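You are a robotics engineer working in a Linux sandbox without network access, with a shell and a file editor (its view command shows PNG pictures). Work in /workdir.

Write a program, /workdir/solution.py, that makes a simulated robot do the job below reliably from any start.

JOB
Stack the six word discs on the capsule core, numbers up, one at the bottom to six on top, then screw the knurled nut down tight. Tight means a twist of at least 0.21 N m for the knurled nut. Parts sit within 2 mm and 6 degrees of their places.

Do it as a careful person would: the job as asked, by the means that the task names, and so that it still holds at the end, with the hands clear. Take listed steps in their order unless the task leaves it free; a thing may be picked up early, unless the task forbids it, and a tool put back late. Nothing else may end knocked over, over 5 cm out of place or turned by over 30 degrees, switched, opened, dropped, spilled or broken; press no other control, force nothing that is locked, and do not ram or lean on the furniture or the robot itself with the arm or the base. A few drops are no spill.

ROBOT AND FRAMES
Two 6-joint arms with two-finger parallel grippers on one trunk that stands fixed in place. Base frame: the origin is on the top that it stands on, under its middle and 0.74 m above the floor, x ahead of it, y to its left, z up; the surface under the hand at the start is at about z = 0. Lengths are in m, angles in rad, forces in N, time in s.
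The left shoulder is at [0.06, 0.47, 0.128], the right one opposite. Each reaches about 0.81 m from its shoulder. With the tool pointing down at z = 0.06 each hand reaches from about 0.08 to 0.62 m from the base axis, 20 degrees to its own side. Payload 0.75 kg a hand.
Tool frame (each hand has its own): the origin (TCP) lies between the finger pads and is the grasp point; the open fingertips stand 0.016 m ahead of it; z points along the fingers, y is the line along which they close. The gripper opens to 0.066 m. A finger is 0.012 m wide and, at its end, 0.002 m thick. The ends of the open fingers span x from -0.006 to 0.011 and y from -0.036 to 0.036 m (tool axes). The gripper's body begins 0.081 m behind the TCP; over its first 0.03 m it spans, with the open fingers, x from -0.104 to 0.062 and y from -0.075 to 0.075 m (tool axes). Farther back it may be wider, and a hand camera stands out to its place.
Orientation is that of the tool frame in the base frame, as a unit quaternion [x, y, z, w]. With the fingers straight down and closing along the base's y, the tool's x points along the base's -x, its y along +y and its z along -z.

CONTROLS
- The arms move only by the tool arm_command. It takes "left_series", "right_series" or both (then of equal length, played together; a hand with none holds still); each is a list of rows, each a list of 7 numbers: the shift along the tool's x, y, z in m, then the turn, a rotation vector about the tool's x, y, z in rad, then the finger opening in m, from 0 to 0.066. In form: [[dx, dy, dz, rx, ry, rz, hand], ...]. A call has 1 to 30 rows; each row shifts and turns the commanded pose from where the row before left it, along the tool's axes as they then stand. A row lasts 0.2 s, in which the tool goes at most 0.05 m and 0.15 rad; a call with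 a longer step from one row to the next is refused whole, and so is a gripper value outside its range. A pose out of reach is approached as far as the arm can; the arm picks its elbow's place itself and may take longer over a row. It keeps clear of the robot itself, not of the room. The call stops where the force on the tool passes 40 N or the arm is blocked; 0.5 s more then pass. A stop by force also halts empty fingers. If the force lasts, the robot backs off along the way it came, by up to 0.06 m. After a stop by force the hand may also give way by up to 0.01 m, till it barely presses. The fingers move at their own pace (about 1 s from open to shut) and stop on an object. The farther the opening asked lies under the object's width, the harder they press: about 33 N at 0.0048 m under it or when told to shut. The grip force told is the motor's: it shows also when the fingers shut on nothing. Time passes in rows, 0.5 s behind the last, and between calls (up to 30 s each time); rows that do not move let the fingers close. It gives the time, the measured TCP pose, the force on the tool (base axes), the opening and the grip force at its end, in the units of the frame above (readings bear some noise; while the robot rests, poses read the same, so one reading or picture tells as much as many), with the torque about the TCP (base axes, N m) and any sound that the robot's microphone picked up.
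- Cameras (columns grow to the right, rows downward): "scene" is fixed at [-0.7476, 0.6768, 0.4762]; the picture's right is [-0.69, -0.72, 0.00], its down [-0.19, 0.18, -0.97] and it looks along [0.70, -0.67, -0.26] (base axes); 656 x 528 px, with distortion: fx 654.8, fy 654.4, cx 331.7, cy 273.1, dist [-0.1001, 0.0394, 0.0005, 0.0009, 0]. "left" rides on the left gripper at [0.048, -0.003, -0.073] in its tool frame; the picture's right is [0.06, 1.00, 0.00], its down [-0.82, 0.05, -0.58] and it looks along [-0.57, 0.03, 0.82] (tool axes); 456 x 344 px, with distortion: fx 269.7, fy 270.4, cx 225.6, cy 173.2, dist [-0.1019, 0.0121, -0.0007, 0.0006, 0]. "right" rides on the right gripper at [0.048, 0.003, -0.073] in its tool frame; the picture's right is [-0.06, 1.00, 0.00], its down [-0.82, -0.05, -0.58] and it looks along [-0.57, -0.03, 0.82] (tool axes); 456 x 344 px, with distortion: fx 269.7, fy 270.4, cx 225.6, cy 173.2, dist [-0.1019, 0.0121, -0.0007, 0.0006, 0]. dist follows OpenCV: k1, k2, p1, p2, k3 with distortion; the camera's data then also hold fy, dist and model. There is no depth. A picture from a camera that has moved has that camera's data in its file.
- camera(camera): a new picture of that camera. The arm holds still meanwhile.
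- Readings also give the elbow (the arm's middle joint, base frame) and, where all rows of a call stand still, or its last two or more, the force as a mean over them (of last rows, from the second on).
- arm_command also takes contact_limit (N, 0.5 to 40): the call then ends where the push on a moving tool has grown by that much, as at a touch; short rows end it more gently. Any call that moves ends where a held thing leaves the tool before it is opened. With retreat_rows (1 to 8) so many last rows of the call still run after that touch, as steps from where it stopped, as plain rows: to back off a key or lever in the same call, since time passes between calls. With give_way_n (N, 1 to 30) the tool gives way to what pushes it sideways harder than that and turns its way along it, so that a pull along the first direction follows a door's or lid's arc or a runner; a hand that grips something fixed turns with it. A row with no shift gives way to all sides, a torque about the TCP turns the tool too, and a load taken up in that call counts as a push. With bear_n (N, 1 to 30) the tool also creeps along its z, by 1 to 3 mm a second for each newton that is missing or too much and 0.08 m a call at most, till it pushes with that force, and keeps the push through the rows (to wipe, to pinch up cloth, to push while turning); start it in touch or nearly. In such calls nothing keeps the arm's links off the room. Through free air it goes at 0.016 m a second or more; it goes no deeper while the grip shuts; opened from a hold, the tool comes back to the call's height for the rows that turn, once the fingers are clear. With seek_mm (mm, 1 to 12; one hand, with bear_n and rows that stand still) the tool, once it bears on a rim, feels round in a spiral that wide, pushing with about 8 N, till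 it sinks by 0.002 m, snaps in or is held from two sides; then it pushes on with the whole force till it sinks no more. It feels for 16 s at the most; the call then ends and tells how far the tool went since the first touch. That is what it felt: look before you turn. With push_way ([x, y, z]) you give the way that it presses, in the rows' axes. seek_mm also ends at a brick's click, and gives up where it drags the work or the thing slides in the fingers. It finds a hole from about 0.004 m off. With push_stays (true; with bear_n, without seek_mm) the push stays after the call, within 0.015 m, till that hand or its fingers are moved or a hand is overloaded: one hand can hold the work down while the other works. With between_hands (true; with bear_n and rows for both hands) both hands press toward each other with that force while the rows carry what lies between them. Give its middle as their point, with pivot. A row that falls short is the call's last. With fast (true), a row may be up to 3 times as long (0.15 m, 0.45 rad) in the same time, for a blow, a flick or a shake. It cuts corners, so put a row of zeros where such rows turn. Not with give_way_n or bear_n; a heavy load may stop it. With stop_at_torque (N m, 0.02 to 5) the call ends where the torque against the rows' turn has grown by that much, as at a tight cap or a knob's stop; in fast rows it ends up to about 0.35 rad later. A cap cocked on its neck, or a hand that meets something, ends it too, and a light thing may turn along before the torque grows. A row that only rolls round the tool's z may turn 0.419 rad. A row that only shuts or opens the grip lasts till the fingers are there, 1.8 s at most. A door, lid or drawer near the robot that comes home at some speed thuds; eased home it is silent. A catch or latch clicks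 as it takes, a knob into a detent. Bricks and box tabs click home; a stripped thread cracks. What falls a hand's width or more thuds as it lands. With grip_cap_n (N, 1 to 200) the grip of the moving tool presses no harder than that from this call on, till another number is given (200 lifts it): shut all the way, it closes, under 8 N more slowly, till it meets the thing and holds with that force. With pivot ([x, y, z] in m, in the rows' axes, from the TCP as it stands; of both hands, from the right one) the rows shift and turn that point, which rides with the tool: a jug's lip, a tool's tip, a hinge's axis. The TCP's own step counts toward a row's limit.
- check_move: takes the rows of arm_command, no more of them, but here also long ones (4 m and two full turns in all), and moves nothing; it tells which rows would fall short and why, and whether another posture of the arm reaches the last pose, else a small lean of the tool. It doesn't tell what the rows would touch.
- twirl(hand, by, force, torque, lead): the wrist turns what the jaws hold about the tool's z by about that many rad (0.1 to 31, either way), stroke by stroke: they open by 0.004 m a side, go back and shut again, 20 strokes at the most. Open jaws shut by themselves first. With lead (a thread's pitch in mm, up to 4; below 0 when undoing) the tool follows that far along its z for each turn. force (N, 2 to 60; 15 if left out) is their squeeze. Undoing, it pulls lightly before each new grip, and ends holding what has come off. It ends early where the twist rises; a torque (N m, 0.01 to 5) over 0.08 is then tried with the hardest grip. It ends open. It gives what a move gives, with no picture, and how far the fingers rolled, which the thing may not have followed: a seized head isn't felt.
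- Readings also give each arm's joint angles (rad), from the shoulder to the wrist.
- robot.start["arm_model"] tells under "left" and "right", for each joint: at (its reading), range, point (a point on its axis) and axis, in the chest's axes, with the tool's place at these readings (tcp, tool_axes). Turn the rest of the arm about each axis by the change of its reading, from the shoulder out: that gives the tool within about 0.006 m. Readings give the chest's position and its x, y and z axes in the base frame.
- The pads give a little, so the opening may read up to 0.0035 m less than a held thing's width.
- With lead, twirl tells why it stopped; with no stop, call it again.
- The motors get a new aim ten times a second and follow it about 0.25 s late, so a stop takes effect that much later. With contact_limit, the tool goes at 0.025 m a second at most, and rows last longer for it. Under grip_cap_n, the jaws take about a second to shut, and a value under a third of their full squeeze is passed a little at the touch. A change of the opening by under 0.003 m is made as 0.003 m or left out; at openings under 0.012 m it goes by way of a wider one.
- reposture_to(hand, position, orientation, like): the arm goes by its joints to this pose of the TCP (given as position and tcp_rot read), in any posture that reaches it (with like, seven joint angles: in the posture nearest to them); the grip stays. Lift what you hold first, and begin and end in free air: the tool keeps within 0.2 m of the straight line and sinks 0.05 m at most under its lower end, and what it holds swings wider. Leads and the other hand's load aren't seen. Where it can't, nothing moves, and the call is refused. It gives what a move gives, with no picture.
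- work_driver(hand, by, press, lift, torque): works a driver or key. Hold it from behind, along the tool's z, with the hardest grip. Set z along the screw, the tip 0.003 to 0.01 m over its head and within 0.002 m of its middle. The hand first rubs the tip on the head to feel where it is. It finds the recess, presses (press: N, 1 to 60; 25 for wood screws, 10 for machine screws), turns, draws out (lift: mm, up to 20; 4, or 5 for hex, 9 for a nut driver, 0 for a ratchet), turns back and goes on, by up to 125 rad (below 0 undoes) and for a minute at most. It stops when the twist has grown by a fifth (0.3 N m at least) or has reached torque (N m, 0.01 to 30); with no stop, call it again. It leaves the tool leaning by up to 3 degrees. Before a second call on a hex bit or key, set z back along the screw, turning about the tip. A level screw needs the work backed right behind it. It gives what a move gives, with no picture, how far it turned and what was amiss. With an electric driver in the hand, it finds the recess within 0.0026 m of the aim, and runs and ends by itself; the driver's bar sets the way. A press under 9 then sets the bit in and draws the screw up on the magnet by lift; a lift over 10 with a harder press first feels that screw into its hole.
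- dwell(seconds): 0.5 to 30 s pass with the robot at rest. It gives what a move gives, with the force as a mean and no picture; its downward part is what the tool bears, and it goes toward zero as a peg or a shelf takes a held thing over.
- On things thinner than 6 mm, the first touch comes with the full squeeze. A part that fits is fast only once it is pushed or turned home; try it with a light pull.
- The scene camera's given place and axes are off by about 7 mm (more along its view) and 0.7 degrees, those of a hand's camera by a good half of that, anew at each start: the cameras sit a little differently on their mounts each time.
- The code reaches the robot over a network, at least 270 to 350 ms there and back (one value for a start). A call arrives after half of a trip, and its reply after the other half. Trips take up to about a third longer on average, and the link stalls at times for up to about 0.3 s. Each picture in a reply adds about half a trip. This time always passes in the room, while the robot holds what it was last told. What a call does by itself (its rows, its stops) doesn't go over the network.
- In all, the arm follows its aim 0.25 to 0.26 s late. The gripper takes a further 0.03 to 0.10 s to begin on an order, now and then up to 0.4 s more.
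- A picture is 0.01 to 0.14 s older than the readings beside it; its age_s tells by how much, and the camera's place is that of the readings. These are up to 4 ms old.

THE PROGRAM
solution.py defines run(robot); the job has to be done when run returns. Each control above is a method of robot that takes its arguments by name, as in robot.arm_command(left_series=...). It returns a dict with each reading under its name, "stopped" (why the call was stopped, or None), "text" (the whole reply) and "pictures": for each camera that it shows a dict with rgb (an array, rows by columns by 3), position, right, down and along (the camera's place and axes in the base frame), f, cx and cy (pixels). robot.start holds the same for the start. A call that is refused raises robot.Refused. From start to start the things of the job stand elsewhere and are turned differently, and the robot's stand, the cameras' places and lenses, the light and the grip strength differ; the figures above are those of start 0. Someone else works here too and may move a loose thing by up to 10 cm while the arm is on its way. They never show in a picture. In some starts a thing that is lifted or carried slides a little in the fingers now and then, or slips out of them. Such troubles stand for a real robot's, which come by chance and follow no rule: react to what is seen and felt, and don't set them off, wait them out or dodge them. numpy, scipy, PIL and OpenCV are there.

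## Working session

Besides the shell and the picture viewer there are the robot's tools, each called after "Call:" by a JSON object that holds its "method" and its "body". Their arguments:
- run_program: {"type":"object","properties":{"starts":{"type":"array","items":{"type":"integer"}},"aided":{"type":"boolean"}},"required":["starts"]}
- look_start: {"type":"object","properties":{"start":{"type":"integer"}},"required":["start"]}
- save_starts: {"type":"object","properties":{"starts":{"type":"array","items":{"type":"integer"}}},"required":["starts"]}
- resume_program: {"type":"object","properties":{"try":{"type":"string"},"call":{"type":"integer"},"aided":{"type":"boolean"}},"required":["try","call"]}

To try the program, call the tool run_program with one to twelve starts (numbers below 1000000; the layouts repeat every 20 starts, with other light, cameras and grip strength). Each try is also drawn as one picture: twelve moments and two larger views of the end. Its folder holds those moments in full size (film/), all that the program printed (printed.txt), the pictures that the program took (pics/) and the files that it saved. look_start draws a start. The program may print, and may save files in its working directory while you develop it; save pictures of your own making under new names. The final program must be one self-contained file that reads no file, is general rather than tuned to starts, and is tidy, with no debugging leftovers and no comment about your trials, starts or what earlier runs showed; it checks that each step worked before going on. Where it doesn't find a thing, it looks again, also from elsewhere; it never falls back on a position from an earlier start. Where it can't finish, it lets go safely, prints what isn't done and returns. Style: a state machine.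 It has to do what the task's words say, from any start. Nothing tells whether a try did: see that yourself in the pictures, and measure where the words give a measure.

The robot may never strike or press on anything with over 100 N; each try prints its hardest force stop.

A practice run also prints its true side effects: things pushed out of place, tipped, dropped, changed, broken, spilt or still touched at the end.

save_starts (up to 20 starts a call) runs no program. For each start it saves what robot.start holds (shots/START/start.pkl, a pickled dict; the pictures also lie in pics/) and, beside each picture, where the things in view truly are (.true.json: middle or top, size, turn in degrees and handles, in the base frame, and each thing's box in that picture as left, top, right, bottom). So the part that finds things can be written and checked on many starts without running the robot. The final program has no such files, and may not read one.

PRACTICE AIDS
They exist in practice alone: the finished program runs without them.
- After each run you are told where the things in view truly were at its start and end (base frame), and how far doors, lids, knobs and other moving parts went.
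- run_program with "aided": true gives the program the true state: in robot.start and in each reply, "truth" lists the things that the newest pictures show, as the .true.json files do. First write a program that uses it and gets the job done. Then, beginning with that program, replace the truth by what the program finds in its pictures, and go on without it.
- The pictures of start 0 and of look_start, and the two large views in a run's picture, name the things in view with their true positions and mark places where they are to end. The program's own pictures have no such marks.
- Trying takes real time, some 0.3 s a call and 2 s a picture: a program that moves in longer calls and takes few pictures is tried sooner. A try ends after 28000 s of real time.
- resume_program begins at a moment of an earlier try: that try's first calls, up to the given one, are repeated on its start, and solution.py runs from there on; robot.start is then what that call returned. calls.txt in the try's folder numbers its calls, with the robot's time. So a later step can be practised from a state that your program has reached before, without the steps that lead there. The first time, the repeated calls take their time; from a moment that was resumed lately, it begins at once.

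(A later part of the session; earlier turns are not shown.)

Call:
{"method": "run_program", "body": {"starts": [41,42,43,44,46,48], "aided": true}}

```text
start 41: the program ran to its end; ended at 753 s after 557 calls; force stops 1, the hardest at 42 N; side effects: cp core tipped; picture: runs/021_start41/film.png
truly, at the start (base frame, m): word disc middle [0.22, 0.176, 0.019], turned -85.0 degrees; word disc middle [0.267, 0.105, 0.019], turned -103.0 degrees; word disc middle [0.231, 0.234, 0.019], turned -94.0 degrees; word disc middle [0.29, 0.223, 0.019], turned -121.0 degrees; word disc middle [0.208, 0.117, 0.019], turned -76.0 degrees; word disc middle [0.279, 0.164, 0.019], turned -112.0 degrees; knurled nut middle [0.269, -0.144, 0.007], turned 97.0 degrees; capsule core middle [0.285, -0.05, 0.028], turned -90.0 degrees; capsule leaflet middle [0.519, -0.158, 0.133], turned -82.0 degrees; disc stand middle [0.249, 0.17, 0.01], turned -101.0 degrees
truly, at the end (base frame, m): word disc middle [0.287, -0.056, 0.031], turned -87.0 degrees; word disc middle [0.293, -0.068, 0.039], turned -132.0 degrees; knurled nut middle [0.291, -0.063, 0.056], turned -76.0 degrees; disc stand middle [0.249, 0.17, 0.01], turned -101.0 degrees; capsule leaflet middle [0.519, -0.158, 0.133], turned -82.0 degrees; capsule core middle [0.288, -0.059, 0.032], turned -101.0 degrees; boxed capsule kit middle [0.573, -0.517, 0.066], turned -89.0 degrees; boxed capsule kit middle [0.577, -0.52, 0.022], turned -90.0 degrees
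7 [518] t 683.0 cpu 32
   [519] r -> [ 260.  -122.8  170. ] err [ 0.7 -0.7  0.8] [ 0.2 -0.3 -0.3] F [3.9 7.5 2.1] gap 65.9
   [520] note 3[442 -83  35]
   [521] r -> [260.  -52.8 170. ] err [-0.3  0.5  0.1] [-0.6  0.  -0.2] F [-4.3 -7.2 -1.8] gap 65.9
   [522] note 
   [523] r -> [ 202.4 -133.   170. ] err [ 0.3 -1.  -1.3] [-0.  -0.5 -0.2] F [3.2 6.8 0.7] gap 65.9
   [524] note 
   [525] r -> [202.4 -63.  170. ] err [ 0.4 -0.3  0.4] [-0.   0.3  0.2] F [-3.1 -7.8 -2.4] gap 65.9
   [526] note 7[297 -69  57]
   [527] r -> [ 260.  -156.1  170. ] err [ 0.3 -1.1 -1.2] [ 0.3 -0.1 -0. ] F [4.6 6.4 1. ] gap 65.9
   [528] note 
   [529] r -> [260.  -86.1 170. ] err [-0.6 -0.1  0.9] [-0.  -0.1 -0.2] F [-3.5 -6.2 -2.4] gap 65.9
   [530] note 3[471 -77  -5]
   [531] r -> [220. -30. 200.] err [-0.7  0.7 -0.8] [-0.1 -0.3  0.2] F [-3.3 -8.3 -3.6] gap 65.9
   [532] note 
   [533] r -> [ 220. -120.  200.] err [ 2.2 -0.6  0.6] [-0.2 -0.4 -0.2] F [4.  8.  1.5] gap 65.9
   [534] note 3[483 -73 -10]
   [535] r -> [ 220. -210.  200.] err [1.1 0.  0.3] [ 0.  -0.3  0.2] F [2.6 6.  1.3] gap 65.9
   [536] note 
   [537] r -> [ 220. -300.  200.] err [-0.3 -1.5 -0.2] [ 0.1  0.1 -0.2] F [2.7 4.8 0.4] gap 65.9
   [538] note 
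   [539] r -> [ 220. -390.  200.] err [ 0.4  0.7 -0.6] [ 0.5  0.4 -0.1] F [2.9 2.5 0.8] gap 65.9
   [540] note 
   [541] r -> [ 220. -480.  200.] err [-0.2  0.3 -0.8] [0.8 0.7 0.3] F [4.1 0.6 2. ] gap 65.9
   [542] note 
   [543] r -> [ 240. -380.  220.] err [-1.6  1.8  1.6] [ 0.4 -0.6 -0.3] F [-3.2 -2.9 -3.7] gap 65.9
   [544] l -> [220.  30. 200.] err [ 0.1 -2.  -1.4] [ 0.7 -0.5  0.2] F [-2.9  9.6 -4. ] gap 65.9
   [545] note 
   [546] l -> [220. 120. 200.] err [-0.6  0.6 -1.4] [-0.5  0.2 -0.1] F [ 2.8 -7.7  1.4] gap 65.9
   [547] note 
   [548] l -> [220. 210. 200.] err [-0.2 -0.1  0.5] [-0.4 -0.1  0.3] F [ 3.4 -6.   1.8] gap 65.9
   [549] note 
   [550] l -> [220. 300. 200.] err [-1.3  1.2  0.4] [-0.2  0.5 -0.3] F [ 3.1 -3.4  1.3] gap 65.9
   [551] note 
   [552] l -> [220. 390. 200.] err [-1.7 -2.4 -0.8] [-0.1  0.1 -0.2] F [ 2.8 -2.6  1.2] gap 65.9
   [553] note 
   [554] l -> [220. 480. 200.] err [-1.1 -0.3 -0.7] [-0.6  0.3  0.4] F [ 4.6 -0.2  2.8] gap 65.9
   [555] note 
FIND_PART, the knurled nut: it is nowhere to be seen
== FINISH part 7 [555] t 748.0 cpu 46
   [556] grip 66 gap 65.9 force 0.1 at [218.4 480.4 198.7]
   [557] l -> [240. 380. 220.] err [ 1.9 -1.1  0.1] [ 0.2 -0.5  0.2] F [-4.2  2.4 -2.6] gap 65.9
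Not done: screwing the knurled nut down tight

start 42: the program ran to its end; ended at 803 s after 528 calls; force stops 0; side effects: none; picture: runs/021_start42/film.png
truly, at the start (base frame, m): word disc middle [0.109, 0.188, 0.019], turned -76.0 degrees; word disc middle [0.167, 0.126, 0.019], turned -94.0 degrees; word disc middle [0.111, 0.248, 0.019], turned -85.0 degrees; word disc middle [0.171, 0.246, 0.019], turned -112.0 degrees; word disc middle [0.107, 0.128, 0.019], turned -67.0 degrees; word disc middle [0.169, 0.186, 0.019], turned -103.0 degrees; knurled nut middle [0.141, -0.074, 0.007], turned 158.0 degrees; boxed capsule kit middle [0.473, -0.467, 0.066], turned -89.0 degrees; boxed capsule kit middle [0.477, -0.47, 0.022], turned -90.0 degrees; boxed capsule kit middle [0.482, -0.593, 0.022], turned -88.0 degrees; disc stand middle [0.139, 0.187, 0.01], turned -92.0 degrees; capsule leaflet middle [0.376, 0.049, 0.133], turned -94.0 degrees
truly, at the end (base frame, m): word disc middle [0.185, 0.0, 0.024], turned -158.0 degrees; word disc middle [0.185, 0.0, 0.026], turned -171.0 degrees; word disc middle [0.185, 0.0, 0.029], turned -166.0 degrees; word disc middle [0.185, 0.0, 0.032], turned 163.0 degrees; word disc middle [0.185, 0.0, 0.035], turned -167.0 degrees; word disc middle [0.185, 0.0, 0.038], turned 134.0 degrees; knurled nut middle [0.185, 0.0, 0.047], turned -147.0 degrees; boxed capsule kit middle [0.473, -0.467, 0.066], turned -89.0 degrees; disc stand middle [0.139, 0.187, 0.01], turned -92.0 degrees; boxed capsule kit middle [0.477, -0.47, 0.022], turned -90.0 degrees; boxed capsule kit middle [0.482, -0.593, 0.022], turned -88.0 degrees; capsule leaflet middle [0.376, 0.049, 0.133], turned -94.0 degrees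; capsule core middle [0.185, 0.0, 0.028], turned -92.0 degrees
-1.9  2.7  0.1] M [ 0. -6. 16.]
   [506] roll q7 -2.287 lead 0.020 at [185.6   5.4  65.8] F [-0.9 -0.7  0.7] M [  8. -11.  14.]
   [507] roll q7 -2.257 lead 0.021 at [185.6   5.4  65.8] F [-0.7 -0.6  0. ] M [  5. -11.  13.]
   [508] roll q7 -2.226 lead 0.020 at [185.7   5.4  65.8] F [ 0.  -1.5 -0.2] M [14. -8. 13.]
   [509] roll q7 -2.189 lead 0.013 at [185.6   5.3  65.8] F [-1.2  3.   0. ] M [ -1. -10.   8.]
   [510] roll q7 -2.159 lead 0.013 at [185.7   5.3  65.8] F [-0.3 -1.8  0.2] M [12. -6.  4.]
   [511] roll q7 -2.126 lead 0.010 at [185.7   5.3  65.8] F [-0.1 -2.4  1.3] M [10. -3.  2.]
   [512] roll q7 -2.103 lead 0.016 at [185.6   5.2  65.8] F [-0.8 -2.4  0.4] M [12. -4.  3.]
   [513] roll q7 -2.080 lead 0.023 at [185.7   5.2  65.8] F [-0.6 -0.4  1.2] M [  7. -10.   9.]
   [514] roll q7 -2.049 lead 0.023 at [185.8   5.3  65.8] F [-0.7  0.5  1.2] M [ 0. -8. 15.]
   [515] roll q7 -2.024 lead 0.028 at [185.9   5.3  65.8] F [-0.1 -2.5  0.9] M [10. -7. 20.]
   [516] roll q7 -2.004 lead 0.038 at [185.7   5.2  65.8] F [-1.5  0.5  1.4] M [ 5.  8. 29.]
   [517] roll q7 -1.971 lead 0.035 at [185.5   5.1  65.8] F [-2.5  4.4  0.5] M [-10. -15.  27.]
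   [518] roll q7 -1.943 lead 0.036 at [185.3   4.9  65.9] F [-0.6 -1.2  0.7] M [ 4. -8. 26.]
   [519] roll q7 -1.914 lead 0.037 at [185.    4.7  65.9] F [-2.2  0.9  0. ] M [ -3. -12.  27.]
   [520] roll q7 -1.879 lead 0.033 at [184.6   4.6  65.7] F [-1.4 -2.1  2. ] M [12.  8. 28.]
   [521] roll q7 -1.845 lead 0.029 at [184.3   4.4  65.7] F [-2.7  1.8 -0.2] M [ -9. -15.  24.]
   [522] grip 66 gap 66.0 force 0.1 at [186.3   4.7  65.7]
   [522] twists [29. 24. 26. 23.]
== INSPECT part 7 [522] t 787.6 cpu 32
   [523] l -> [186.   34.6 110. ] err [-0.3  2.1 -2. ] [ 0.4  0.1 -0.1] F [ 2.5 -9.8  0.3] gap 66.0
   [525] l -> [186.    4.6 140. ] err [-0.7  2.4  0. ] [-0.  -0.   0.1] F [-3.3  8.9 -3.1] gap 66.0
   [526] holder s0.95 v1.00 [185.6   5.2   5.2] ax [-0.6 -0.2] tilt [ 0.5 -5.4 -0. ]
   [526] holder s0.94 v0.67 [184.1   4.8   4.9] ax [-0.  0.]
   [526] nut s0.97 v1.00 printed False in holder [-0.3  6.1 67.7]  disc [185   0  38] y134 t0 | nut [185   0  47] y-147 t0 | core [185   0  28] y-92 t0
   [526] inspected s0.97 v1.00 top [-0.3  6.1 67.7] False
== FINISH part 7 [526] t 796.2 cpu 32
   [527] grip 66 gap 66.0 force 0.0 at [185.4   6.7 140. ]
   [528] l -> [240. 380. 220.] err [-3.2  0.5  2. ] [-0.9  0.7 -0. ] F [ 4.5 -2.7  2.7] gap 66.0
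Done: six discs are stacked and the nut has taken a twist of about 0.29 N m.

start 43: the program ran to its end; ended at 755 s after 540 calls; force stops 0; side effects: none; picture: runs/021_start43/film.png
truly, at the start (base frame, m): word disc middle [0.227, 0.238, 0.019], turned -56.0 degrees; word disc middle [0.302, 0.199, 0.019], turned -74.0 degrees; word disc middle [0.208, 0.295, 0.019], turned -65.0 degrees; word disc middle [0.265, 0.314, 0.019], turned -92.0 degrees; word disc middle [0.245, 0.181, 0.019], turned -47.0 degrees; word disc middle [0.284, 0.256, 0.019], turned -83.0 degrees; knurled nut middle [0.231, -0.139, 0.007], turned -151.0 degrees; boxed capsule kit middle [0.523, -0.417, 0.066], turned -89.0 degrees; boxed capsule kit middle [0.527, -0.42, 0.022], turned -90.0 degrees; boxed capsule kit middle [0.532, -0.543, 0.022], turned -88.0 degrees; disc stand middle [0.255, 0.247, 0.01], turned -72.0 degrees; capsule leaflet middle [0.464, 0.116, 0.133], turned -86.0 degrees; capsule core middle [0.235, 0.05, 0.028], turned -90.0 degrees
truly, at the end (base frame, m): word disc middle [0.235, 0.05, 0.024], turned -57.0 degrees; word disc middle [0.235, 0.05, 0.026], turned -75.0 degrees; word disc middle [0.235, 0.05, 0.029], turned -67.0 degrees; word disc middle [0.235, 0.05, 0.032], turned -92.0 degrees; word disc middle [0.235, 0.05, 0.035], turned -41.0 degrees; word disc middle [0.235, 0.05, 0.038], turned -83.0 degrees; knurled nut middle [0.235, 0.05, 0.047], turned -96.0 degrees; disc stand middle [0.255, 0.248, 0.01], turned -72.0 degrees; boxed capsule kit middle [0.523, -0.417, 0.066], turned -89.0 degrees; boxed capsule kit middle [0.527, -0.42, 0.022], turned -90.0 degrees; capsule leaflet middle [0.464, 0.116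, 0.133], turned -86.0 degrees; capsule core middle [0.235, 0.05, 0.028], turned -92.0 degrees; boxed capsule kit middle [0.532, -0.543, 0.022], turned -88.0 degrees
d 0.029 at [234.2  51.9  58.3] F [0.7 2.2 0.7] M [-8. 13. 18.]
   [519] roll q7 -2.367 lead 0.030 at [234.   51.9  58.4] F [-1.8 -7.3  0.7] M [28.  4. 24.]
   [520] roll q7 -2.340 lead 0.033 at [233.9  51.9  58.4] F [-1.4 -1.7 -0.5] M [13.  3. 22.]
   [521] roll q7 -2.307 lead 0.030 at [233.9  51.9  58.5] F [-1.5 -4.9  0.2] M [18.  5. 21.]
   [522] roll q7 -2.272 lead 0.025 at [233.8  52.   58.5] F [-1.5 -5.7  0.5] M [15.  7. 18.]
   [523] roll q7 -2.242 lead 0.025 at [233.8  52.   58.5] F [-2.9 -7.7  0.3] M [28.  4. 20.]
   [524] roll q7 -2.208 lead 0.021 at [233.7  52.1  58.6] F [-1.9 -7.6 -0.2] M [27.  2. 18.]
   [525] roll q7 -2.175 lead 0.018 at [233.7  52.1  58.6] F [ 0.6  1.7 -0.2] M [-12.   0.  17.]
   [526] roll q7 -2.145 lead 0.018 at [233.6  52.1  58.6] F [-0.3 -1.4 -0.5] M [14.  7. 12.]
   [527] roll q7 -2.113 lead 0.016 at [233.6  52.1  58.6] F [-1.3 -1.1 -0.1] M [ 9.  3. 13.]
   [528] roll q7 -2.078 lead 0.011 at [233.5  52.5  58.6] F [-0.7 -0.5  0.1] M [ 4.  3. 12.]
   [529] roll q7 -2.046 lead 0.009 at [233.4  52.5  58.6] F [-0.1 -2.4  0.4] M [16.  6. 12.]
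   [530] roll q7 -2.027 lead 0.020 at [233.3  52.6  58.6] F [ 1.6  4.1 -0.5] M [-7.  6. 15.]
   [531] roll q7 -1.999 lead 0.023 at [233.1  52.6  58.6] F [ 0.8  2.1 -0.5] M [ 2.  3. 17.]
   [532] roll q7 -1.974 lead 0.027 at [233.   52.7  58.6] F [-1.3 -2.5 -0.2] M [16.  2. 26.]
   [533] roll q7 -1.950 lead 0.034 at [232.9  52.6  58.7] F [-3.5 -8.4  0.3] M [22.  4. 26.]
   [534] roll q7 -1.924 lead 0.037 at [232.6  52.7  58.7] F [-3.6 -6.8  1.1] M [25.  0. 35.]
   [535] roll q7 -1.893 lead 0.036 at [232.1  52.9  58.6] F [-3.5 -9.  -0.4] M [29. -4. 30.]
   [536] grip 66 gap 65.8 force 0.1 at [235.7  51.5  58.9]
   [536] twists [25. 29. 26. 28.]
== INSPECT part 7 [536] t 743.7 cpu 27
   [537] r -> [236.   23.2 110. ] err [-0.1  0.3 -5.8] [-0.2  0.4 -0.2] F [ 1.2  3.7 -2.6] gap 65.8
   [538] holder s0.71 v1.00 [237.9  53.6  -0.7] ax [ 0.2 -3.7] tilt [-2.7  1.7 -0.1]
   [538] holder s0.88 v0.64 [238.2  46.8  -2.6] ax [0. 0.]
   [538] nut s0.94 v1.00 printed False in holder [-0.8 -1.3 59.4]  disc [235  50  38] y-83 t0 | nut [235  50  47] y-96 t0 | core [235  50  28] y-92 t0
   [538] inspected s0.94 v1.00 top [-0.8 -1.3 59.4] False
== FINISH part 7 [538] t 748.9 cpu 27
   [539] grip 66 gap 65.8 force 0.0 at [235.9  23.5 104.7]
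   [540] r -> [ 240. -380.  220.] err [-1.4 -2.7 -3.3] [0.7 0.6 0.2] F [4.2 2.5 1. ] gap 65.8
Done: six discs are stacked and the nut has taken a twist of about 0.29 N m.

start 44: the program ran to its end; ended at 698 s after 492 calls; force stops 0; side effects: none; picture: runs/021_start44/film.png
truly, at the start (base frame, m): word disc middle [0.22, 0.106, 0.019], turned -72.0 degrees; word disc middle [0.281, 0.048, 0.019], turned -90.0 degrees; word disc middle [0.218, 0.166, 0.019], turned -81.0 degrees; word disc middle [0.278, 0.168, 0.019], turned -108.0 degrees; word disc middle [0.221, 0.046, 0.019], turned -63.0 degrees; word disc middle [0.28, 0.108, 0.019], turned -99.0 degrees; knurled nut middle [0.253, -0.286, 0.007], turned -116.0 degrees; capsule core middle [0.285, -0.1, 0.028], turned -90.0 degrees; disc stand middle [0.25, 0.107, 0.01], turned -88.0 degrees; capsule leaflet middle [0.508, -0.032, 0.133], turned -87.0 degrees
truly, at the end (base frame, m): word disc middle [0.285, -0.099, 0.024], turned -79.0 degrees; word disc middle [0.285, -0.1, 0.026], turned -94.0 degrees; word disc middle [0.285, -0.1, 0.029], turned -80.0 degrees; word disc middle [0.285, -0.1, 0.032], turned -111.0 degrees; word disc middle [0.285, -0.1, 0.035], turned -67.0 degrees; word disc middle [0.285, -0.1, 0.038], turned -106.0 degrees; knurled nut middle [0.285, -0.1, 0.047], turned -56.0 degrees; disc stand middle [0.25, 0.107, 0.01], turned -89.0 degrees; capsule core middle [0.285, -0.1, 0.028], turned -92.0 degrees; boxed capsule kit middle [0.573, -0.567, 0.066], turned -89.0 degrees; boxed capsule kit middle [0.577, -0.57, 0.022], turned -90.0 degrees
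.7 cpu 27
   [470] grip 66 gap 65.8 force 0.0 at [ 289.6 -100.8   59.7]
   [470] settle True miss [ 0.2  0.  -0.1] F [-0.3  1.9  1.2]
   [471] roll q7 -2.694 lead 0.016 at [ 289.9 -100.9   59.7] F [-1.6 -2.7 -0.4] M [10. -9.  5.]
   [472] holder s0.88 v0.82 [ 288.3 -100.9   -1.7] ax [ 0. -0.]
   [472] nut s0.91 v1.00 printed False in holder [ 0.9  0.2 54.1]  disc [ 285 -100   38] y-106 t0 | nut [ 285 -100   47] y-55 t0 | core [ 285 -100   28] y-92 t0
   [474] settle True miss [0.1 0.9 0.1] F [2.9 4.4 1.5]
   [475] grip 0 gap 27.0 force 33.1 at [ 288.8 -100.8   58.8]
   [476] roll q7 -2.682 lead 0.041 at [ 288.7 -100.8   58.9] F [ 2.5  3.9 -0.4] M [ 9. 11. 13.]
   [477] roll q7 -2.657 lead 0.045 at [ 288.6 -100.9   58.9] F [ 3.3  1.4 -0.5] M [11.  2. 19.]
   [478] roll q7 -2.622 lead 0.041 at [ 288.7 -101.    59. ] F [ 2.1  0.7 -0.1] M [19. -5. 17.]
   [479] roll q7 -2.591 lead 0.040 at [ 288.7 -101.    59. ] F [ 1.4  1.9 -0.5] M [17.  0. 17.]
   [480] roll q7 -2.564 lead 0.043 at [ 288.5 -101.1   58.9] F [3.9 4.1 0.3] M [-19.   6.  14.]
   [481] roll q7 -2.528 lead 0.037 at [ 288.4 -101.1   58.9] F [2.5 3.5 1. ] M [ 8.  9. 11.]
   [482] roll q7 -2.503 lead 0.042 at [ 288.3 -101.1   58.9] F [ 2.1  2.9 -1.2] M [11.  3. 16.]
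   [483] roll q7 -2.481 lead 0.049 at [ 288.2 -101.1   59. ] F [ 2.2  2.3 -2.2] M [21. -3. 27.]
   [484] roll q7 -2.462 lead 0.061 at [ 288.4 -101.1   59. ] F [ 3.5  5.1 -0.1] M [-16.   3.  39.]
   [485] roll q7 -2.438 lead 0.067 at [ 288.4 -101.1   59. ] F [3.8 4.  0.6] M [-16.   2.  39.]
   [486] grip 66 gap 66.0 force 0.0 at [ 288.4 -101.1   59. ]
   [486] twists [31. 34.]
== INSPECT part 7 [486] t 684.0 cpu 28
   [487] r -> [ 288.3 -130.9  110. ] err [ 0.7 -2.2 -1.2] [-0.4  0.6  0.1] F [3.3 7.1 0.2] gap 66.0
   [489] r -> [ 288.3 -100.9  140. ] err [-3.8  1.8 -2.1] [ 0.1 -0.1 -0.1] F [-4.1 -7.4 -2.7] gap 66.0
   [490] holder s0.93 v0.99 [ 290.  -100.1   -1.7] ax [0.1 0.4] tilt [ 2.9  2.6 -0. ]
   [490] holder s0.93 v0.68 [290.4 -99.2  -2.1] ax [ 0. -0.]
   [490] nut s0.91 v1.00 printed False in holder [-1.1 -3.1 62. ]  disc [ 285 -100   38] y-106 t0 | nut [ 285 -100   47] y-56 t0 | core [ 285 -100   28] y-92 t0
   [490] inspected s0.91 v1.00 top [-1.1 -3.1 62. ] False
== FINISH part 7 [490] t 692.2 cpu 28
   [491] grip 66 gap 66.0 force 0.0 at [284.7 -98.8 138.1]
   [492] r -> [ 240. -380.  220.] err [ 5.1 -2.5  2.2] [ 0.6 -0.1 -0.2] F [2.4 1.6 2. ] gap 66.0
Done: six discs are stacked and the nut has taken a twist of about 0.34 N m.

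start 46: the program ran to its end; ended at 634 s after 428 calls; force stops 0; side effects: none; picture: runs/021_start46/film.png
truly, at the start (base frame, m): word disc middle [0.196, 0.103, 0.019], turned -98.0 degrees; word disc middle [0.226, 0.024, 0.019], turned -116.0 degrees; word disc middle [0.221, 0.158, 0.019], turned -107.0 degrees; word disc middle [0.276, 0.133, 0.019], turned -134.0 degrees; word disc middle [0.171, 0.049, 0.019], turned -89.0 degrees; word disc middle [0.251, 0.079, 0.019], turned -125.0 degrees; knurled nut middle [0.19, -0.129, 0.007], turned 6.0 degrees; capsule core middle [0.285, -0.05, 0.028], turned -90.0 degrees; capsule leaflet middle [0.46, 0.062, 0.133], turned -87.0 degrees; disc stand middle [0.223, 0.091, 0.01], turned -114.0 degrees
truly, at the end (base frame, m): word disc middle [0.285, -0.05, 0.024], turned -99.0 degrees; word disc middle [0.285, -0.05, 0.026], turned -116.0 degrees; word disc middle [0.285, -0.05, 0.029], turned -109.0 degrees; word disc middle [0.285, -0.05, 0.032], turned -139.0 degrees; word disc middle [0.285, -0.05, 0.035], turned -88.0 degrees; word disc middle [0.285, -0.05, 0.038], turned -148.0 degrees; knurled nut middle [0.285, -0.05, 0.047], turned 66.0 degrees; disc stand middle [0.223, 0.091, 0.01], turned -114.0 degrees; capsule core middle [0.285, -0.05, 0.028], turned -92.0 degrees; capsule leaflet middle [0.46, 0.062, 0.133], turned -87.0 degrees; boxed capsule kit middle [0.577, -0.52, 0.022], turned -90.0 degrees
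9 -1. ]
   [405] roll q7 -2.691 lead 0.006 at [281.2 -43.4  62.8] F [1.6 3.3 0.7] M [ 5.  4. -2.]
   [406] holder s0.77 v0.79 [284.7 -43.1   3.8] ax [-0. -0.]
   [406] nut s0.87 v1.00 printed False in holder [ 0.5  0.7 55.8]  disc [285 -50  38] y-148 t0 | nut [285 -50  47] y68 t0 | core [285 -50  28] y-92 t0
   [408] settle True miss [-0.5 -0.6  1.6] F [-3.3 -7.  -1.2]
   [409] grip 0 gap 26.9 force 32.9 at [285.  -42.9  66.7]
   [410] roll q7 -2.689 lead 0.027 at [285.1 -42.8  66.7] F [0.3 0.8 4.4] M [-34.  10.  10.]
   [411] roll q7 -2.674 lead 0.041 at [285.  -42.8  66.7] F [-3.3 -7.4  0.6] M [ 8. -7. 25.]
   [412] roll q7 -2.633 lead 0.030 at [285.4 -42.5  66.7] F [-0.3 -1.4  3.5] M [-19.   4.  13.]
   [413] roll q7 -2.613 lead 0.040 at [285.5 -42.5  66.7] F [-3.6 -8.1 -1.4] M [14. -4. 19.]
   [414] roll q7 -2.583 lead 0.040 at [285.7 -42.6  66.7] F [-2.9 -6.6 -1.2] M [18. -3. 24.]
   [415] roll q7 -2.557 lead 0.044 at [285.9 -42.6  66.7] F [-3.1 -7.5 -0.6] M [16. -3. 23.]
   [416] roll q7 -2.531 lead 0.048 at [286.1 -42.5  66.7] F [-3.5 -6.8  0.1] M [16.  1. 29.]
   [417] roll q7 -2.505 lead 0.052 at [286.5 -42.3  66.5] F [-1.2 -3.1  1.2] M [10.  0. 29.]
   [418] roll q7 -2.471 lead 0.048 at [286.8 -42.2  66.5] F [-0.7 -3.  -0.2] M [10.  1. 21.]
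   [419] roll q7 -2.443 lead 0.050 at [286.9 -42.3  66.8] F [-1.  -4.   0.6] M [ 8.  3. 31.]
   [420] roll q7 -2.414 lead 0.051 at [287.1 -42.2  66.8] F [-1.1 -2.8  0.2] M [11. 11. 33.]
   [421] roll q7 -2.385 lead 0.052 at [287.4 -42.1  66.8] F [-0.5 -3.5  0.9] M [15.  4. 41.]
   [422] grip 66 gap 66.0 force 0.0 at [287.4 -42.2  66.7]
   [422] twists [28. 32.]
== INSPECT part 7 [422] t 619.5 cpu 27
   [423] r -> [284.7 -73.1 110. ] err [-2.6  0.7 -2.5] [ 0.1  0.1 -0.1] F [ 3.9  8.3 -0.3] gap 66.0
   [425] r -> [284.7 -43.1 140. ] err [-2.6 -2.8 -1.2] [-0.4  0.4 -0.2] F [-3.3 -8.6 -2.3] gap 66.0
   [426] holder s0.95 v1.00 [286.2 -44.    3.3] ax [-0.1  0.2] tilt [-0.3  0.9  0. ]
   [426] holder s0.96 v0.70 [285.9 -43.6   3.2] ax [ 0. -0.]
   [426] nut s0.93 v1.00 printed False in holder [-0.6 -3.  62. ]  disc [285 -50  38] y-148 t0 | nut [285 -50  47] y66 t0 | core [285 -50  28] y-92 t0
   [426] inspected s0.93 v1.00 top [-0.6 -3.  62. ] False
== FINISH part 7 [426] t 627.5 cpu 28
   [427] grip 66 gap 66.0 force 0.1 at [282.2 -45.6 139. ]
   [428] r -> [ 240. -380.  220.] err [ 3.9 -1.4 -0.1] [ 0.6  0.2 -0. ] F [5.  1.6 1.9] gap 66.0
Done: six discs are stacked and the nut has taken a twist of about 0.32 N m.

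start 48: the program ran to its end; ended at 549 s after 388 calls; force stops 0; side effects: none; picture: runs/021_start48/film.png
truly, at the start (base frame, m): word disc middle [0.183, 0.178, 0.019], turned -93.0 degrees; word disc middle [0.22, 0.102, 0.019], turned -111.0 degrees; word disc middle [0.202, 0.235, 0.019], turned -102.0 degrees; word disc middle [0.258, 0.216, 0.019], turned -129.0 degrees; word disc middle [0.163, 0.121, 0.019], turned -84.0 degrees; word disc middle [0.239, 0.159, 0.019], turned -120.0 degrees; knurled nut middle [0.287, -0.267, 0.007], turned 88.0 degrees; capsule leaflet middle [0.446, 0.008, 0.133], turned -98.0 degrees; capsule core middle [0.235, -0.05, 0.028], turned -90.0 degrees; disc stand middle [0.211, 0.169, 0.01], turned -109.0 degrees
truly, at the end (base frame, m): word disc middle [0.235, -0.049, 0.023], turned -93.0 degrees; word disc middle [0.235, -0.05, 0.026], turned -107.0 degrees; word disc middle [0.235, -0.05, 0.029], turned -104.0 degrees; word disc middle [0.235, -0.05, 0.032], turned -127.0 degrees; word disc middle [0.235, -0.05, 0.035], turned -82.0 degrees; word disc middle [0.235, -0.05, 0.038], turned -120.0 degrees; knurled nut middle [0.235, -0.05, 0.052], turned -41.0 degrees; disc stand middle [0.211, 0.169, 0.01], turned -108.0 degrees; boxed capsule kit middle [0.523, -0.517, 0.066], turned -89.0 degrees; boxed capsule kit middle [0.527, -0.52, 0.022], turned -90.0 degrees; capsule core middle [0.235, -0.05, 0.028], turned -92.0 degrees; boxed capsule kit middle [0.532, -0.643, 0.022], turned -88.0 degrees; capsule leaflet middle [0.446, 0.008, 0.133], turned -98.0 degrees
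27
   [366] grip 66 gap 65.5 force 0.1 at [239.4 -55.2 139.9]
== INSPECT part 7 [366] t 511.6 cpu 27
   [367] r -> [238.4 -84.2 110. ] err [ 1.3 -0.7  1. ] [ 0.1  0.2 -0.2] F [3.5 7.  0.9] gap 65.5
   [369] r -> [238.4 -54.2 140. ] err [-4.2 -0.3 -0.1] [-0.2  0.4 -0.1] F [-3.7 -7.8 -1.8] gap 65.5
   [370] holder s0.80 v0.98 [238.5 -54.9   2.6] ax [-0.   0.1] tilt [ 1.8 -2.5 -0. ]
   [370] holder s0.89 v0.64 [238.5 -54.7   2.2] ax [ 0. -0.]
   [370] nut s0.83 v1.00 printed False in holder [-0.9 -1.3 62.2]  disc [235 -50  38] y-120 t0 | nut [235 -50  52] y-41 t0 | core [235 -50  28] y-92 t0
   [371] r -> [238.5 -54.7  62.7] err [ 3.5  1.7 -1.8] [ 0.1 -0.3  0.2] F [0.3 0.5 2.3] gap 65.5
   [371] inspected s0.83 v1.00 top [-0.9 -1.3 62.2] False
== RUN_DOWN part 7 [371] t 519.9 cpu 28
   [372] grip 66 gap 65.5 force 0.0 at [242.2 -53.1  60.4]
   [372] settle True miss [ 0.2 -0.1 -0.5] F [1.1 1.5 2.4]
   [373] roll q7 -2.693 lead -0.007 at [242.5 -53.9  60. ] F [-0.8  0.4  1. ] M [-12.   4.   4.]
RUN_DOWN, the knurled nut: the core's holder does not show clearly
== RECOVER part 7 [374] t 523.0 cpu 28
   [375] grip 66 gap 65.5 force 0.1 at [242.5 -54.1  59.7]
== INSPECT part 7 [375] t 524.9 cpu 28
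   [376] r -> [ 238.5 -104.7  130. ] err [-2.4 -0.7  1.9] [0.2 0.4 0.3] F [ 3.1  6.2 -1.1] gap 65.5
   [378] r -> [238.5 -84.7 110. ] err [0.2 0.  1. ] [ 0.2 -0.3 -0. ] F [-3.3 -6.3  0.1] gap 65.5
   [380] r -> [238.5 -54.7 140. ] err [ 0.6 -0.6 -1.8] [-0.4 -0.3 -0. ] F [-3.  -7.  -1.9] gap 65.5
INSPECT, the knurled nut: the core's holder does not show from above
== RECOVER part 7 [381] t 536.3 cpu 29
   [382] grip 66 gap 65.5 force 0.1 at [239.1 -55.1 138.4]
== INSPECT part 7 [382] t 538.1 cpu 29
   [383] r -> [238.5 -84.7 110. ] err [0.5 1.5 1.2] [ 0.5  0.2 -0.3] F [3.6 8.2 1.1] gap 65.5
   [385] r -> [238.5 -54.7 140. ] err [-1.3 -1.8 -0.3] [-0.5 -0.1  0.1] F [-3.6 -7.2 -2. ] gap 65.5
   [386] holder s0.82 v0.99 [238.5 -54.3   2.3] ax [ 0.  -0.5] tilt [ 1.3 -2.5  0. ]
   [386] holder s0.89 v0.62 [238.5 -55.5   1.9] ax [-0.  0.]
   [386] nut s0.83 v1.00 printed False in holder [-0.1 -3.2 68.5]  disc [235 -50  38] y-120 t0 | nut [235 -50  52] y-41 t0 | core [235 -50  28] y-92 t0
   [386] inspected s0.83 v1.00 top [-0.1 -3.2 68.5] False
== FINISH part 7 [386] t 542.1 cpu 29
   [387] grip 66 gap 65.5 force 0.0 at [237.4 -56.1 140.8]
   [388] r -> [ 240. -380.  220.] err [ 1.1 -0.1 -0.6] [1.  0.7 0. ] F [4.1 3.  2. ] gap 65.5
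Not done: screwing the knurled nut down tight
```

```bash
cd /workdir; for s in 41 42 43 44 46 48; do echo "--- $s"; grep -v "^   \|^==" runs/021_start$s/printed.txt | cut -c1-160; grep -c "LEARN.*False" runs/021_start$s/printed.txt; grep -m1 "grip 0 gap" runs/021_start$s/printed.txt; done; awk '/== PICK part 7/{f=1} f' runs/021_start41/printed.txt | cut -c1-230 | head -150
```

```text
--- 41
ALIGN, the knurled nut: stopped in row 1 (right hand): the force on the tool passed its limit at 42 N (the readings are from after the stop); the commanded pose
SEAT_NUT, the knurled nut: stopped in row 1 (right hand): the arm was blocked (hand on something outside); the commanded pose is now the measured one
ALIGN, the knurled nut: stopped in row 1 (right hand): the arm was blocked (hand on something outside); the commanded pose is now the measured one
RUN_DOWN, the knurled nut: the core's holder does not show clearly
RUN_DOWN, the knurled nut: it does not show on the core
RUN_DOWN, the knurled nut: it does not show on the core
FIND_PART, the knurled nut: it is nowhere to be seen
Not done: screwing the knurled nut down tight
0
   [22] grip 0 gap 28.6 force 33.1 at [221.5 178.   27.7]
--- 42
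PICK, disc 5: it does not show where it was seen before
Done: six discs are stacked and the nut has taken a twist of about 0.29 N m.
3
   [26] grip 0 gap 28.3 force 21.4 at [106.2 191.4  32.2]
--- 43
Done: six discs are stacked and the nut has taken a twist of about 0.29 N m.
1
   [22] grip 0 gap 29.0 force 24.2 at [227.1 234.5  30. ]
--- 44
Done: six discs are stacked and the nut has taken a twist of about 0.34 N m.
2
   [23] grip 0 gap 28.3 force 32.7 at [222.3 107.2  25.4]
--- 46
Done: six discs are stacked and the nut has taken a twist of about 0.32 N m.
1
   [28] grip 0 gap 28.6 force 32.2 at [196.  109.5  28.8]
--- 48
PICK, the knurled nut: it does not show where it was seen before
RUN_DOWN, the knurled nut: the core's holder does not show clearly
INSPECT, the knurled nut: the core's holder does not show from above
RUN_DOWN, the knurled nut: the core's holder does not show clearly
INSPECT, the knurled nut: the core's holder does not show from above
RUN_DOWN, the knurled nut: the core's holder does not show clearly
INSPECT, the knurled nut: the core's holder does not show from above
Not done: screwing the knurled nut down tight
2
   [24] grip 0 gap 29.0 force 27.8 at [179.1 175.2  30.5]
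== PICK part 7 [236] t 328.9 cpu 18
   [237] r -> [ 272.2 -142.1   75. ] err [ 0.8 -0.2 -0.2] [ 0.5 -0.2  0.2] F [-0.3 -0.1  2.4] gap 48.0
   [238] note 7[ 270 -146   18]
   [238] recognised [ 270.5 -146.4   17.5] ax [0. 0.]
   [239] r -> [ 270.5 -144.9   39.5] err [-0.8  0.6  0.2] [0.  0.2 0.5] F [0.8 0.9 2.4] gap 48.0
   [240] target s0.88 v1.00 [ 270.9 -145.5   14.1] ax [0. 0.] tool [ 1.2 -1.3 25.6] ax [-0.   0.2]
   [241] r -> [ 270.9 -144.    19.1] err [-1.2  1.1 -0.3] [-0.   0.3 -0.5] F [1.2 0.5 3.7] gap 48.0
   [243] settle True miss [-0.7  0.4 -1.4] F [-0.6 -0.8  1.8]
   [244] target s0.90 v1.00 [ 270.4 -145.8   15.1] ax [0. 0.] tool [ 2.2 -0.2  2.6] ax [0.1 0.3]
   [248] settle True miss [ 0.6 -0.3  0.9] F [-0.5 -2.4 -1.4]
   [249] grip 0 gap 26.9 force 33.2 at [ 271.  -144.5   21.3]
   [250] held s0.93 v0.73 [ 1.  -0.1  7. ] ax [0.8 0.8]
== CARRY part 7 [250] t 349.0 cpu 20
   [251] r -> [288.5 -49.9  94.2] err [ 0.2 -0.6  0.3] [-0.2 -0.3 -0.3] F [-4.1 -8.  -1.5] gap 26.9
   [252] held s0.99 v0.69 [2.4 0.3 3.9] ax [0.8 0.8]
   [252] holder s0.92 v0.61 [287.5 -50.8   1.3] ax [0. 0.]
== ALIGN part 7 [252] t 352.8 cpu 20
   [253] r -> [287.9 -48.4  77.2] err [-1.1  0.9 -0. ] [ 0.   0.5 -0.4] F [1.2 1.8 2.5] gap 26.9
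   [253]     e [-1.3  0.9 10. ] F [1.2 1.8 2.5]
   [254]     e [-1.   0.7  8.1] F [0.4 0.9 1.4]
   [255]     e [-0.5  0.4  6.3] F [0.1 1.4 2.6]
   [256]     e [-0.1  0.1  4.7] F [-0.9  0.4  2.5]
   [257] held s0.98 v0.71 [1.5 0.1 5.2] ax [0.8 0.8]
   [257] holder s0.88 v0.57 [287.  -51.1   1.2] ax [0. 0.]
   [257]     e [0.6 1.3 3.4] F [-0.9  0.4  2.5]
   [265] settle False miss [ 0.7 -0.5  0.5] F [-2.9 -7.4 -1.5]
   [265]     e [ 0.6 -0.8  4. ] F [-2.9 -7.4 -1.5]
   [266] held s0.98 v0.70 [2.2 0.3 4.1] ax [0.8 0.8]
   [266] holder s0.87 v0.57 [287.3 -51.4   1.4] ax [0. 0.]
   [266]     e [ 0.1 -1.2  4.9] F [-2.9 -7.4 -1.5]
   [274] settle False miss [-0.2  0.7 -1.2] F [ 4.7  7.4 -2.6]
   [274]     e [-0.2  0.7  3.7] F [ 4.7  7.4 -2.6]
   [275] held s0.94 v0.71 [1.5 0.2 5.2] ax [0.8 0.8]
   [275] holder s0.88 v0.57 [287.1 -51.2   1.2] ax [0. 0.]
   [275]     e [0.1 1.1 2.8] F [ 4.7  7.4 -2.6]
   [276] settle True miss [ 0.4 -0.1 -0.7] F [ 7.  10.6 -0.7]
   [276]     e [ 0.4 -0.1  2.1] F [ 7.  10.6 -0.7]
   [277] held s0.98 v0.70 [2.  0.1 4.3] ax [0.8 0.8]
   [277] holder s0.90 v0.57 [287.3 -51.    1.2] ax [0. 0.]
   [277]     e [ 0.2 -0.6  3.1] F [ 7.  10.6 -0.7]
== SEAT_NUT part 7 [277] t 378.8 cpu 21
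   [277]     e [ 0.2 -0.6  3.1] F [ 7.  10.6 -0.7]
   [278]     e [ 0.2 -0.9  2.9] F [5.5 8.6 0.1]
   [279]     e [ 0.  -0.9  1.8] F [ 4.4  8.  -2.2]
   [280]     e [ 0.  -0.9  1.8] F [ 2.5  2.6 -1.3]
   [281]     e [ 0.  -0.8  1.8] F [-0.7 -3.7 -2.3]
   [282]     e [-0.1 -0.6  1.9] F [-1.3 -2.6 -2. ]
   [283]     e [-0.1 -0.5  1.9] F [-3.2 -9.1 -2.1]
   [284]     e [ 0.  -0.4  1.9] F [-3.4 -7.5 -1.9]
   [285]     e [0.1 0.4 1.8] F [ -4.5 -11.1  -0.4]
   [286]     e [0.1 0.5 1.8] F [-0.3 -3.5  2.9]
   [287]     e [0.1 0.5 1.8] F [ 0.5 -3.1  3.3]
   [288]     e [0.1 0.5 1.8] F [-0.6 -2.4  4.8]
   [289]     e [0.1 0.6 1.7] F [2.6 1.9 9.5]
   [290] held s0.94 v0.71 [1.2 0.2 6.6] ax [0.8 0.8]
   [290] holder s0.88 v0.57 [287.1 -51.3   1.2] ax [0. 0.]
   [290]     e [ 0.2  1.6 -0.7] F [2.6 1.9 9.5]
== ALIGN part 7 [290] t 392.3 cpu 21
   [291] r -> [287.3 -50.1  79.8] err [-1.6  2.3  0.3] [ 0.5 -0.5  0. ] F [-0.1  0.1  5.9] gap 26.9
   [291]     e [-1.5  2.4 10.3] F [-0.1  0.1  5.9]
   [292]     e [-1.5  2.4 10.2] F [0.5 1.4 5.5]
   [293]     e [-0.9  1.3  9.8] F [2.1 3.7 7.6]
   [294]     e [-0.5  0.3  9.4] F [2.3 5.  9.7]
   [295]     e [-0.1 -0.3  9.2] F [ 1.3  4.6 11.1]
   [296]     e [-0.  -0.3  9.2] F [-1.4  1.8 11.2]
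   [297]     e [ 0.1 -0.3  9.1] F [-0.3  1.2 14.2]
   [298]     e [ 0.2 -0.2  9. ] F [-0.8 -0.8 16.6]
   [299]     e [0.3 0.3 9. ] F [-1.8 -2.6 18.2]
   [300]     e [0.3 0.6 8.8] F [-2.2 -2.4 17.7]
   [301]     e [0.3 0.4 8.8] F [-0.8 -1.6 19.1]
   [302]     e [0.2 0.5 8.6] F [-1.6 -0.8 19.5]
   [303]     e [0.2 0.5 7.1] F [-1.2 -1.6 19.9]
   [304]     e [0.2 0.6 6.2] F [-1.8 -1.4 20.4]
   [305]     e [0.4 0.7 4.7] F [-0.5  0.6 21. ]
   [306] held s0.97 v0.69 [ 2.7 -0.1  0.7] ax [0.8 0.8]
   [306] holder s0.93 v0.57 [287.1 -50.7   1.2] ax [0. 0.]
   [306]     e [ 0.6 -1.5 10.6] F [-0.5  0.6 21. ]
   [313] settle True miss [ 0.3 -0.2 -1.6] F [-4.8 -9.9  9.3]
   [313]     e [ 0.2 -0.5  9. ] F [-4.8 -9.9  9.3]
   [314]     e [-0.  -0.3  9. ] F [-4.1 -9.3 13.2]
   [315]     e [-0.1 -0.1  9. ] F [-3.4 -7.7 14.9]
   [316]     e [-0.4  0.2  8.8] F [-3.4 -7.7 16.1]
   [317]     e [-0.7  1.   8.9] F [-4.1 -7.4 17.5]
   [318]     e [-1.   2.   8.5] F [-4.9 -6.  19.6]
   [319]     e [-1.3  2.3  8.2] F [-2.1 -2.3 19. ]
   [320]     e [-1.2  1.8  7.9] F [-1.2 -0.3 18.3]
   [321]     e [-1.2  1.6  7.8] F [-2.4  0.6 19. ]
   [322]     e [-1.1  1.3  7.7] F [-0.5  2.4 16.9]
   [323]     e [-0.8  0.8  7.6] F [ 0.2  2.6 19.1]
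   [324]     e [-0.1  0.3  7.1] F [-2.   1.5 20.8]
   [325]     e [ 0.7 -0.2  5.8] F [-1.5  0.4 20.4]
   [326]     e [ 1.  -1.   5.2] F [-1.7 -1.3 20.9]
   [327]     e [ 1.4 -1.3  4.2] F [-2.9 -2.9 22.1]
   [328] held s0.96 v0.62 [ 3.6 -0.7 -4.4] ax [0.8 0.8]
   [328] holder s0.90 v0.57 [286.9 -50.7   0.9] ax [0. 0.]
   [328]     e [ 2.1 -2.3  9.5] F [-2.9 -2.9 22.1]
   [336] settle False miss [ 0.2  0.8 -0.5] F [-0.4 -3.8 22.7]
   [336]     e [0.1 0.8 9. ] F [-0.4 -3.8 22.7]
   [337]     e [-0.2  0.9  8.8] F [ 0.3 -2.7 25.7]
   [338]     e [-0.2  1.2  8.8] F [-0.9 -3.1 28.1]
   [339]     e [-0.3  1.5  9. ] F [-1.7 -2.9 29.8]
   [340]     e [-0.5  1.7  9. ] F [-1.4 -2.2 30.9]
   [341]     e [-0.7  1.7  9. ] F [-0.1 -0.9 31.8]
   [342]     e [-0.7  1.6  8.9] F [-0.4  1.3 35.4]
   [343]     e [-0.9  1.7  8.8] F [-0.6  0.6 37.5]
   [344]     e [-1.   1.6  8.8] F [-0.4  1.8 38.7]
   [345]     e [-1.1  1.6  8.8] F [ 0.5  3.9 40.1]
   !![346] arm_command: stopped in row 1 (right hand): the force on the tool passed its limit at 42 N (the readings are from after the stop); the commanded pose is now the measured one {'time': 453.8, 'stops so far': '1, the harde
ALIGN, the knurled nut: stopped in row 1 (right hand): the force on the tool passed its limit at 42 N (the readings are from after the stop); the commanded pose is now the measured one
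== RECOVER part 7 [346] t 453.8 cpu 22
== CARRY part 7 [346] t 453.8 cpu 22
   [347] r -> [286.2 -47.2  82.5] err [-0.4 -0.2 -3.5] [-0.4  0.1 -0.5] F [0.3 0.9 3.1] gap 26.4
   [348] held s0.94 v0.58 [ 3.4 -0.6 -5.6] ax [0.8 0.8]
   [348] holder s0.73 v0.61 [287.3 -51.2   1.7] ax [0. 0.]
== ALIGN part 7 [348] t 456.5 cpu 22
   [349] r -> [286.6 -47.8  68. ] err [ 1.5  0.1 -0. ] [ 0. -0.  0.] F [-0.3  0.1  2.8] gap 26.4
   [349]     e [ 1.5  0.1 10. ] F [-0.3  0.1  2.8]
   [350]     e [ 1.1 -0.7  8. ] F [0.3 0.1 2. ]
   [351]     e [ 0.6 -1.1  6.4] F [-0.2  0.2  2.8]
   [352]     e [ 0.7 -0.7  6. ] F [-0.6 -1.2  4.2]
   [353]     e [ 1.3 -0.   5.8] F [0.7 0.  4.6]
   [354]     e [1.5 0.4 5.3] F [1.6 0.5 4.5]
   [355]     e [2.1 0.4 4.3] F [4.5 2.8 6.7]
   [356] held s0.94 v0.60 [ 3.3 -0.7 -5.4] ax [0.8 0.8]
   [356] holder s0.82 v0.57 [286.9 -51.    1.2] ax [0. 0.]
   [356]     e [2.6 0.4 4.5] F [4.5 2.8 6.7]
   [364] settle False miss [ 1.8 -1.3  0.6] F [ 5.2 -6.2  5.1]
   [364]     e [ 1.8 -1.4  5.1] F [ 5.2 -6.2  5.1]
   [365]     e [1.6 0.  5.3] F [ 6.6 -6.8  3.4]
   [366]     e [1.4 0.5 5.5] F [ 7.1 -4.2  5.4]
   [367]     e [1.3 0.6 5.6] F [ 9.4 -1.3  6.6]
   [368]     e [2.1 0.7 4.8] F [12.6  4.1  9.2]
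   [369] held s0.94 v0.60 [ 3.1 -0.6 -5.2] ax [0.8 0.8]
   [369] holder s0.83 v0.58 [286.8 -50.9   1.7] ax [0. 0.]
   [369]     e [2.1 0.7 4.1] F [12.6  4.1  9.2]
   [377] settle False miss [ 1.3 -0.5  0.2] F [13.8 -3.7  9.2]
   [377]     e [ 1.4 -0.5  4.3] F [13.8 -3.7  9.2]
   [378] held s0.94 v0.60 [ 3.4 -0.7 -5.5] ax [0.8 0.8]
   [378] holder s0.79 v0.57 [287.1 -51.1   1.3] ax [0. 0.]
   [378]     e [ 1.2 -0.6  5. ] F [13.8 -3.7  9.2]
   [386] settle False miss [-0.4  1.3  1.5] F [17.6  3.5 15.3]
   [386]     e [-0.3  1.5  6.5] F [17.6  3.5 15.3]
   [387]     e [-0.2  1.1  6.3] F [17.6  4.1 15.3]
   [388]     e [0.4 0.6 5.6] F [19.3  3.4 15.8]
   [389]     e [ 1.2 -0.1  4.8] F [19.7  4.  16.7]
   [390] held s0.95 v0.60 [ 3.3 -0.6 -5.6] ax [0.8 0.8]
   [390] holder s0.78 v0.57 [286.9 -50.7   1.9] ax [0. 0.]
   [390]     e [ 1.2 -0.5  4.3] F [19.7  4.  16.7]
   [398] settle False miss [ 1.8 -0.1 -0.9] F [19.1 -2.8 14.1]
== SEAT_NUT part 7 [398] t 510.0 cpu 23
```

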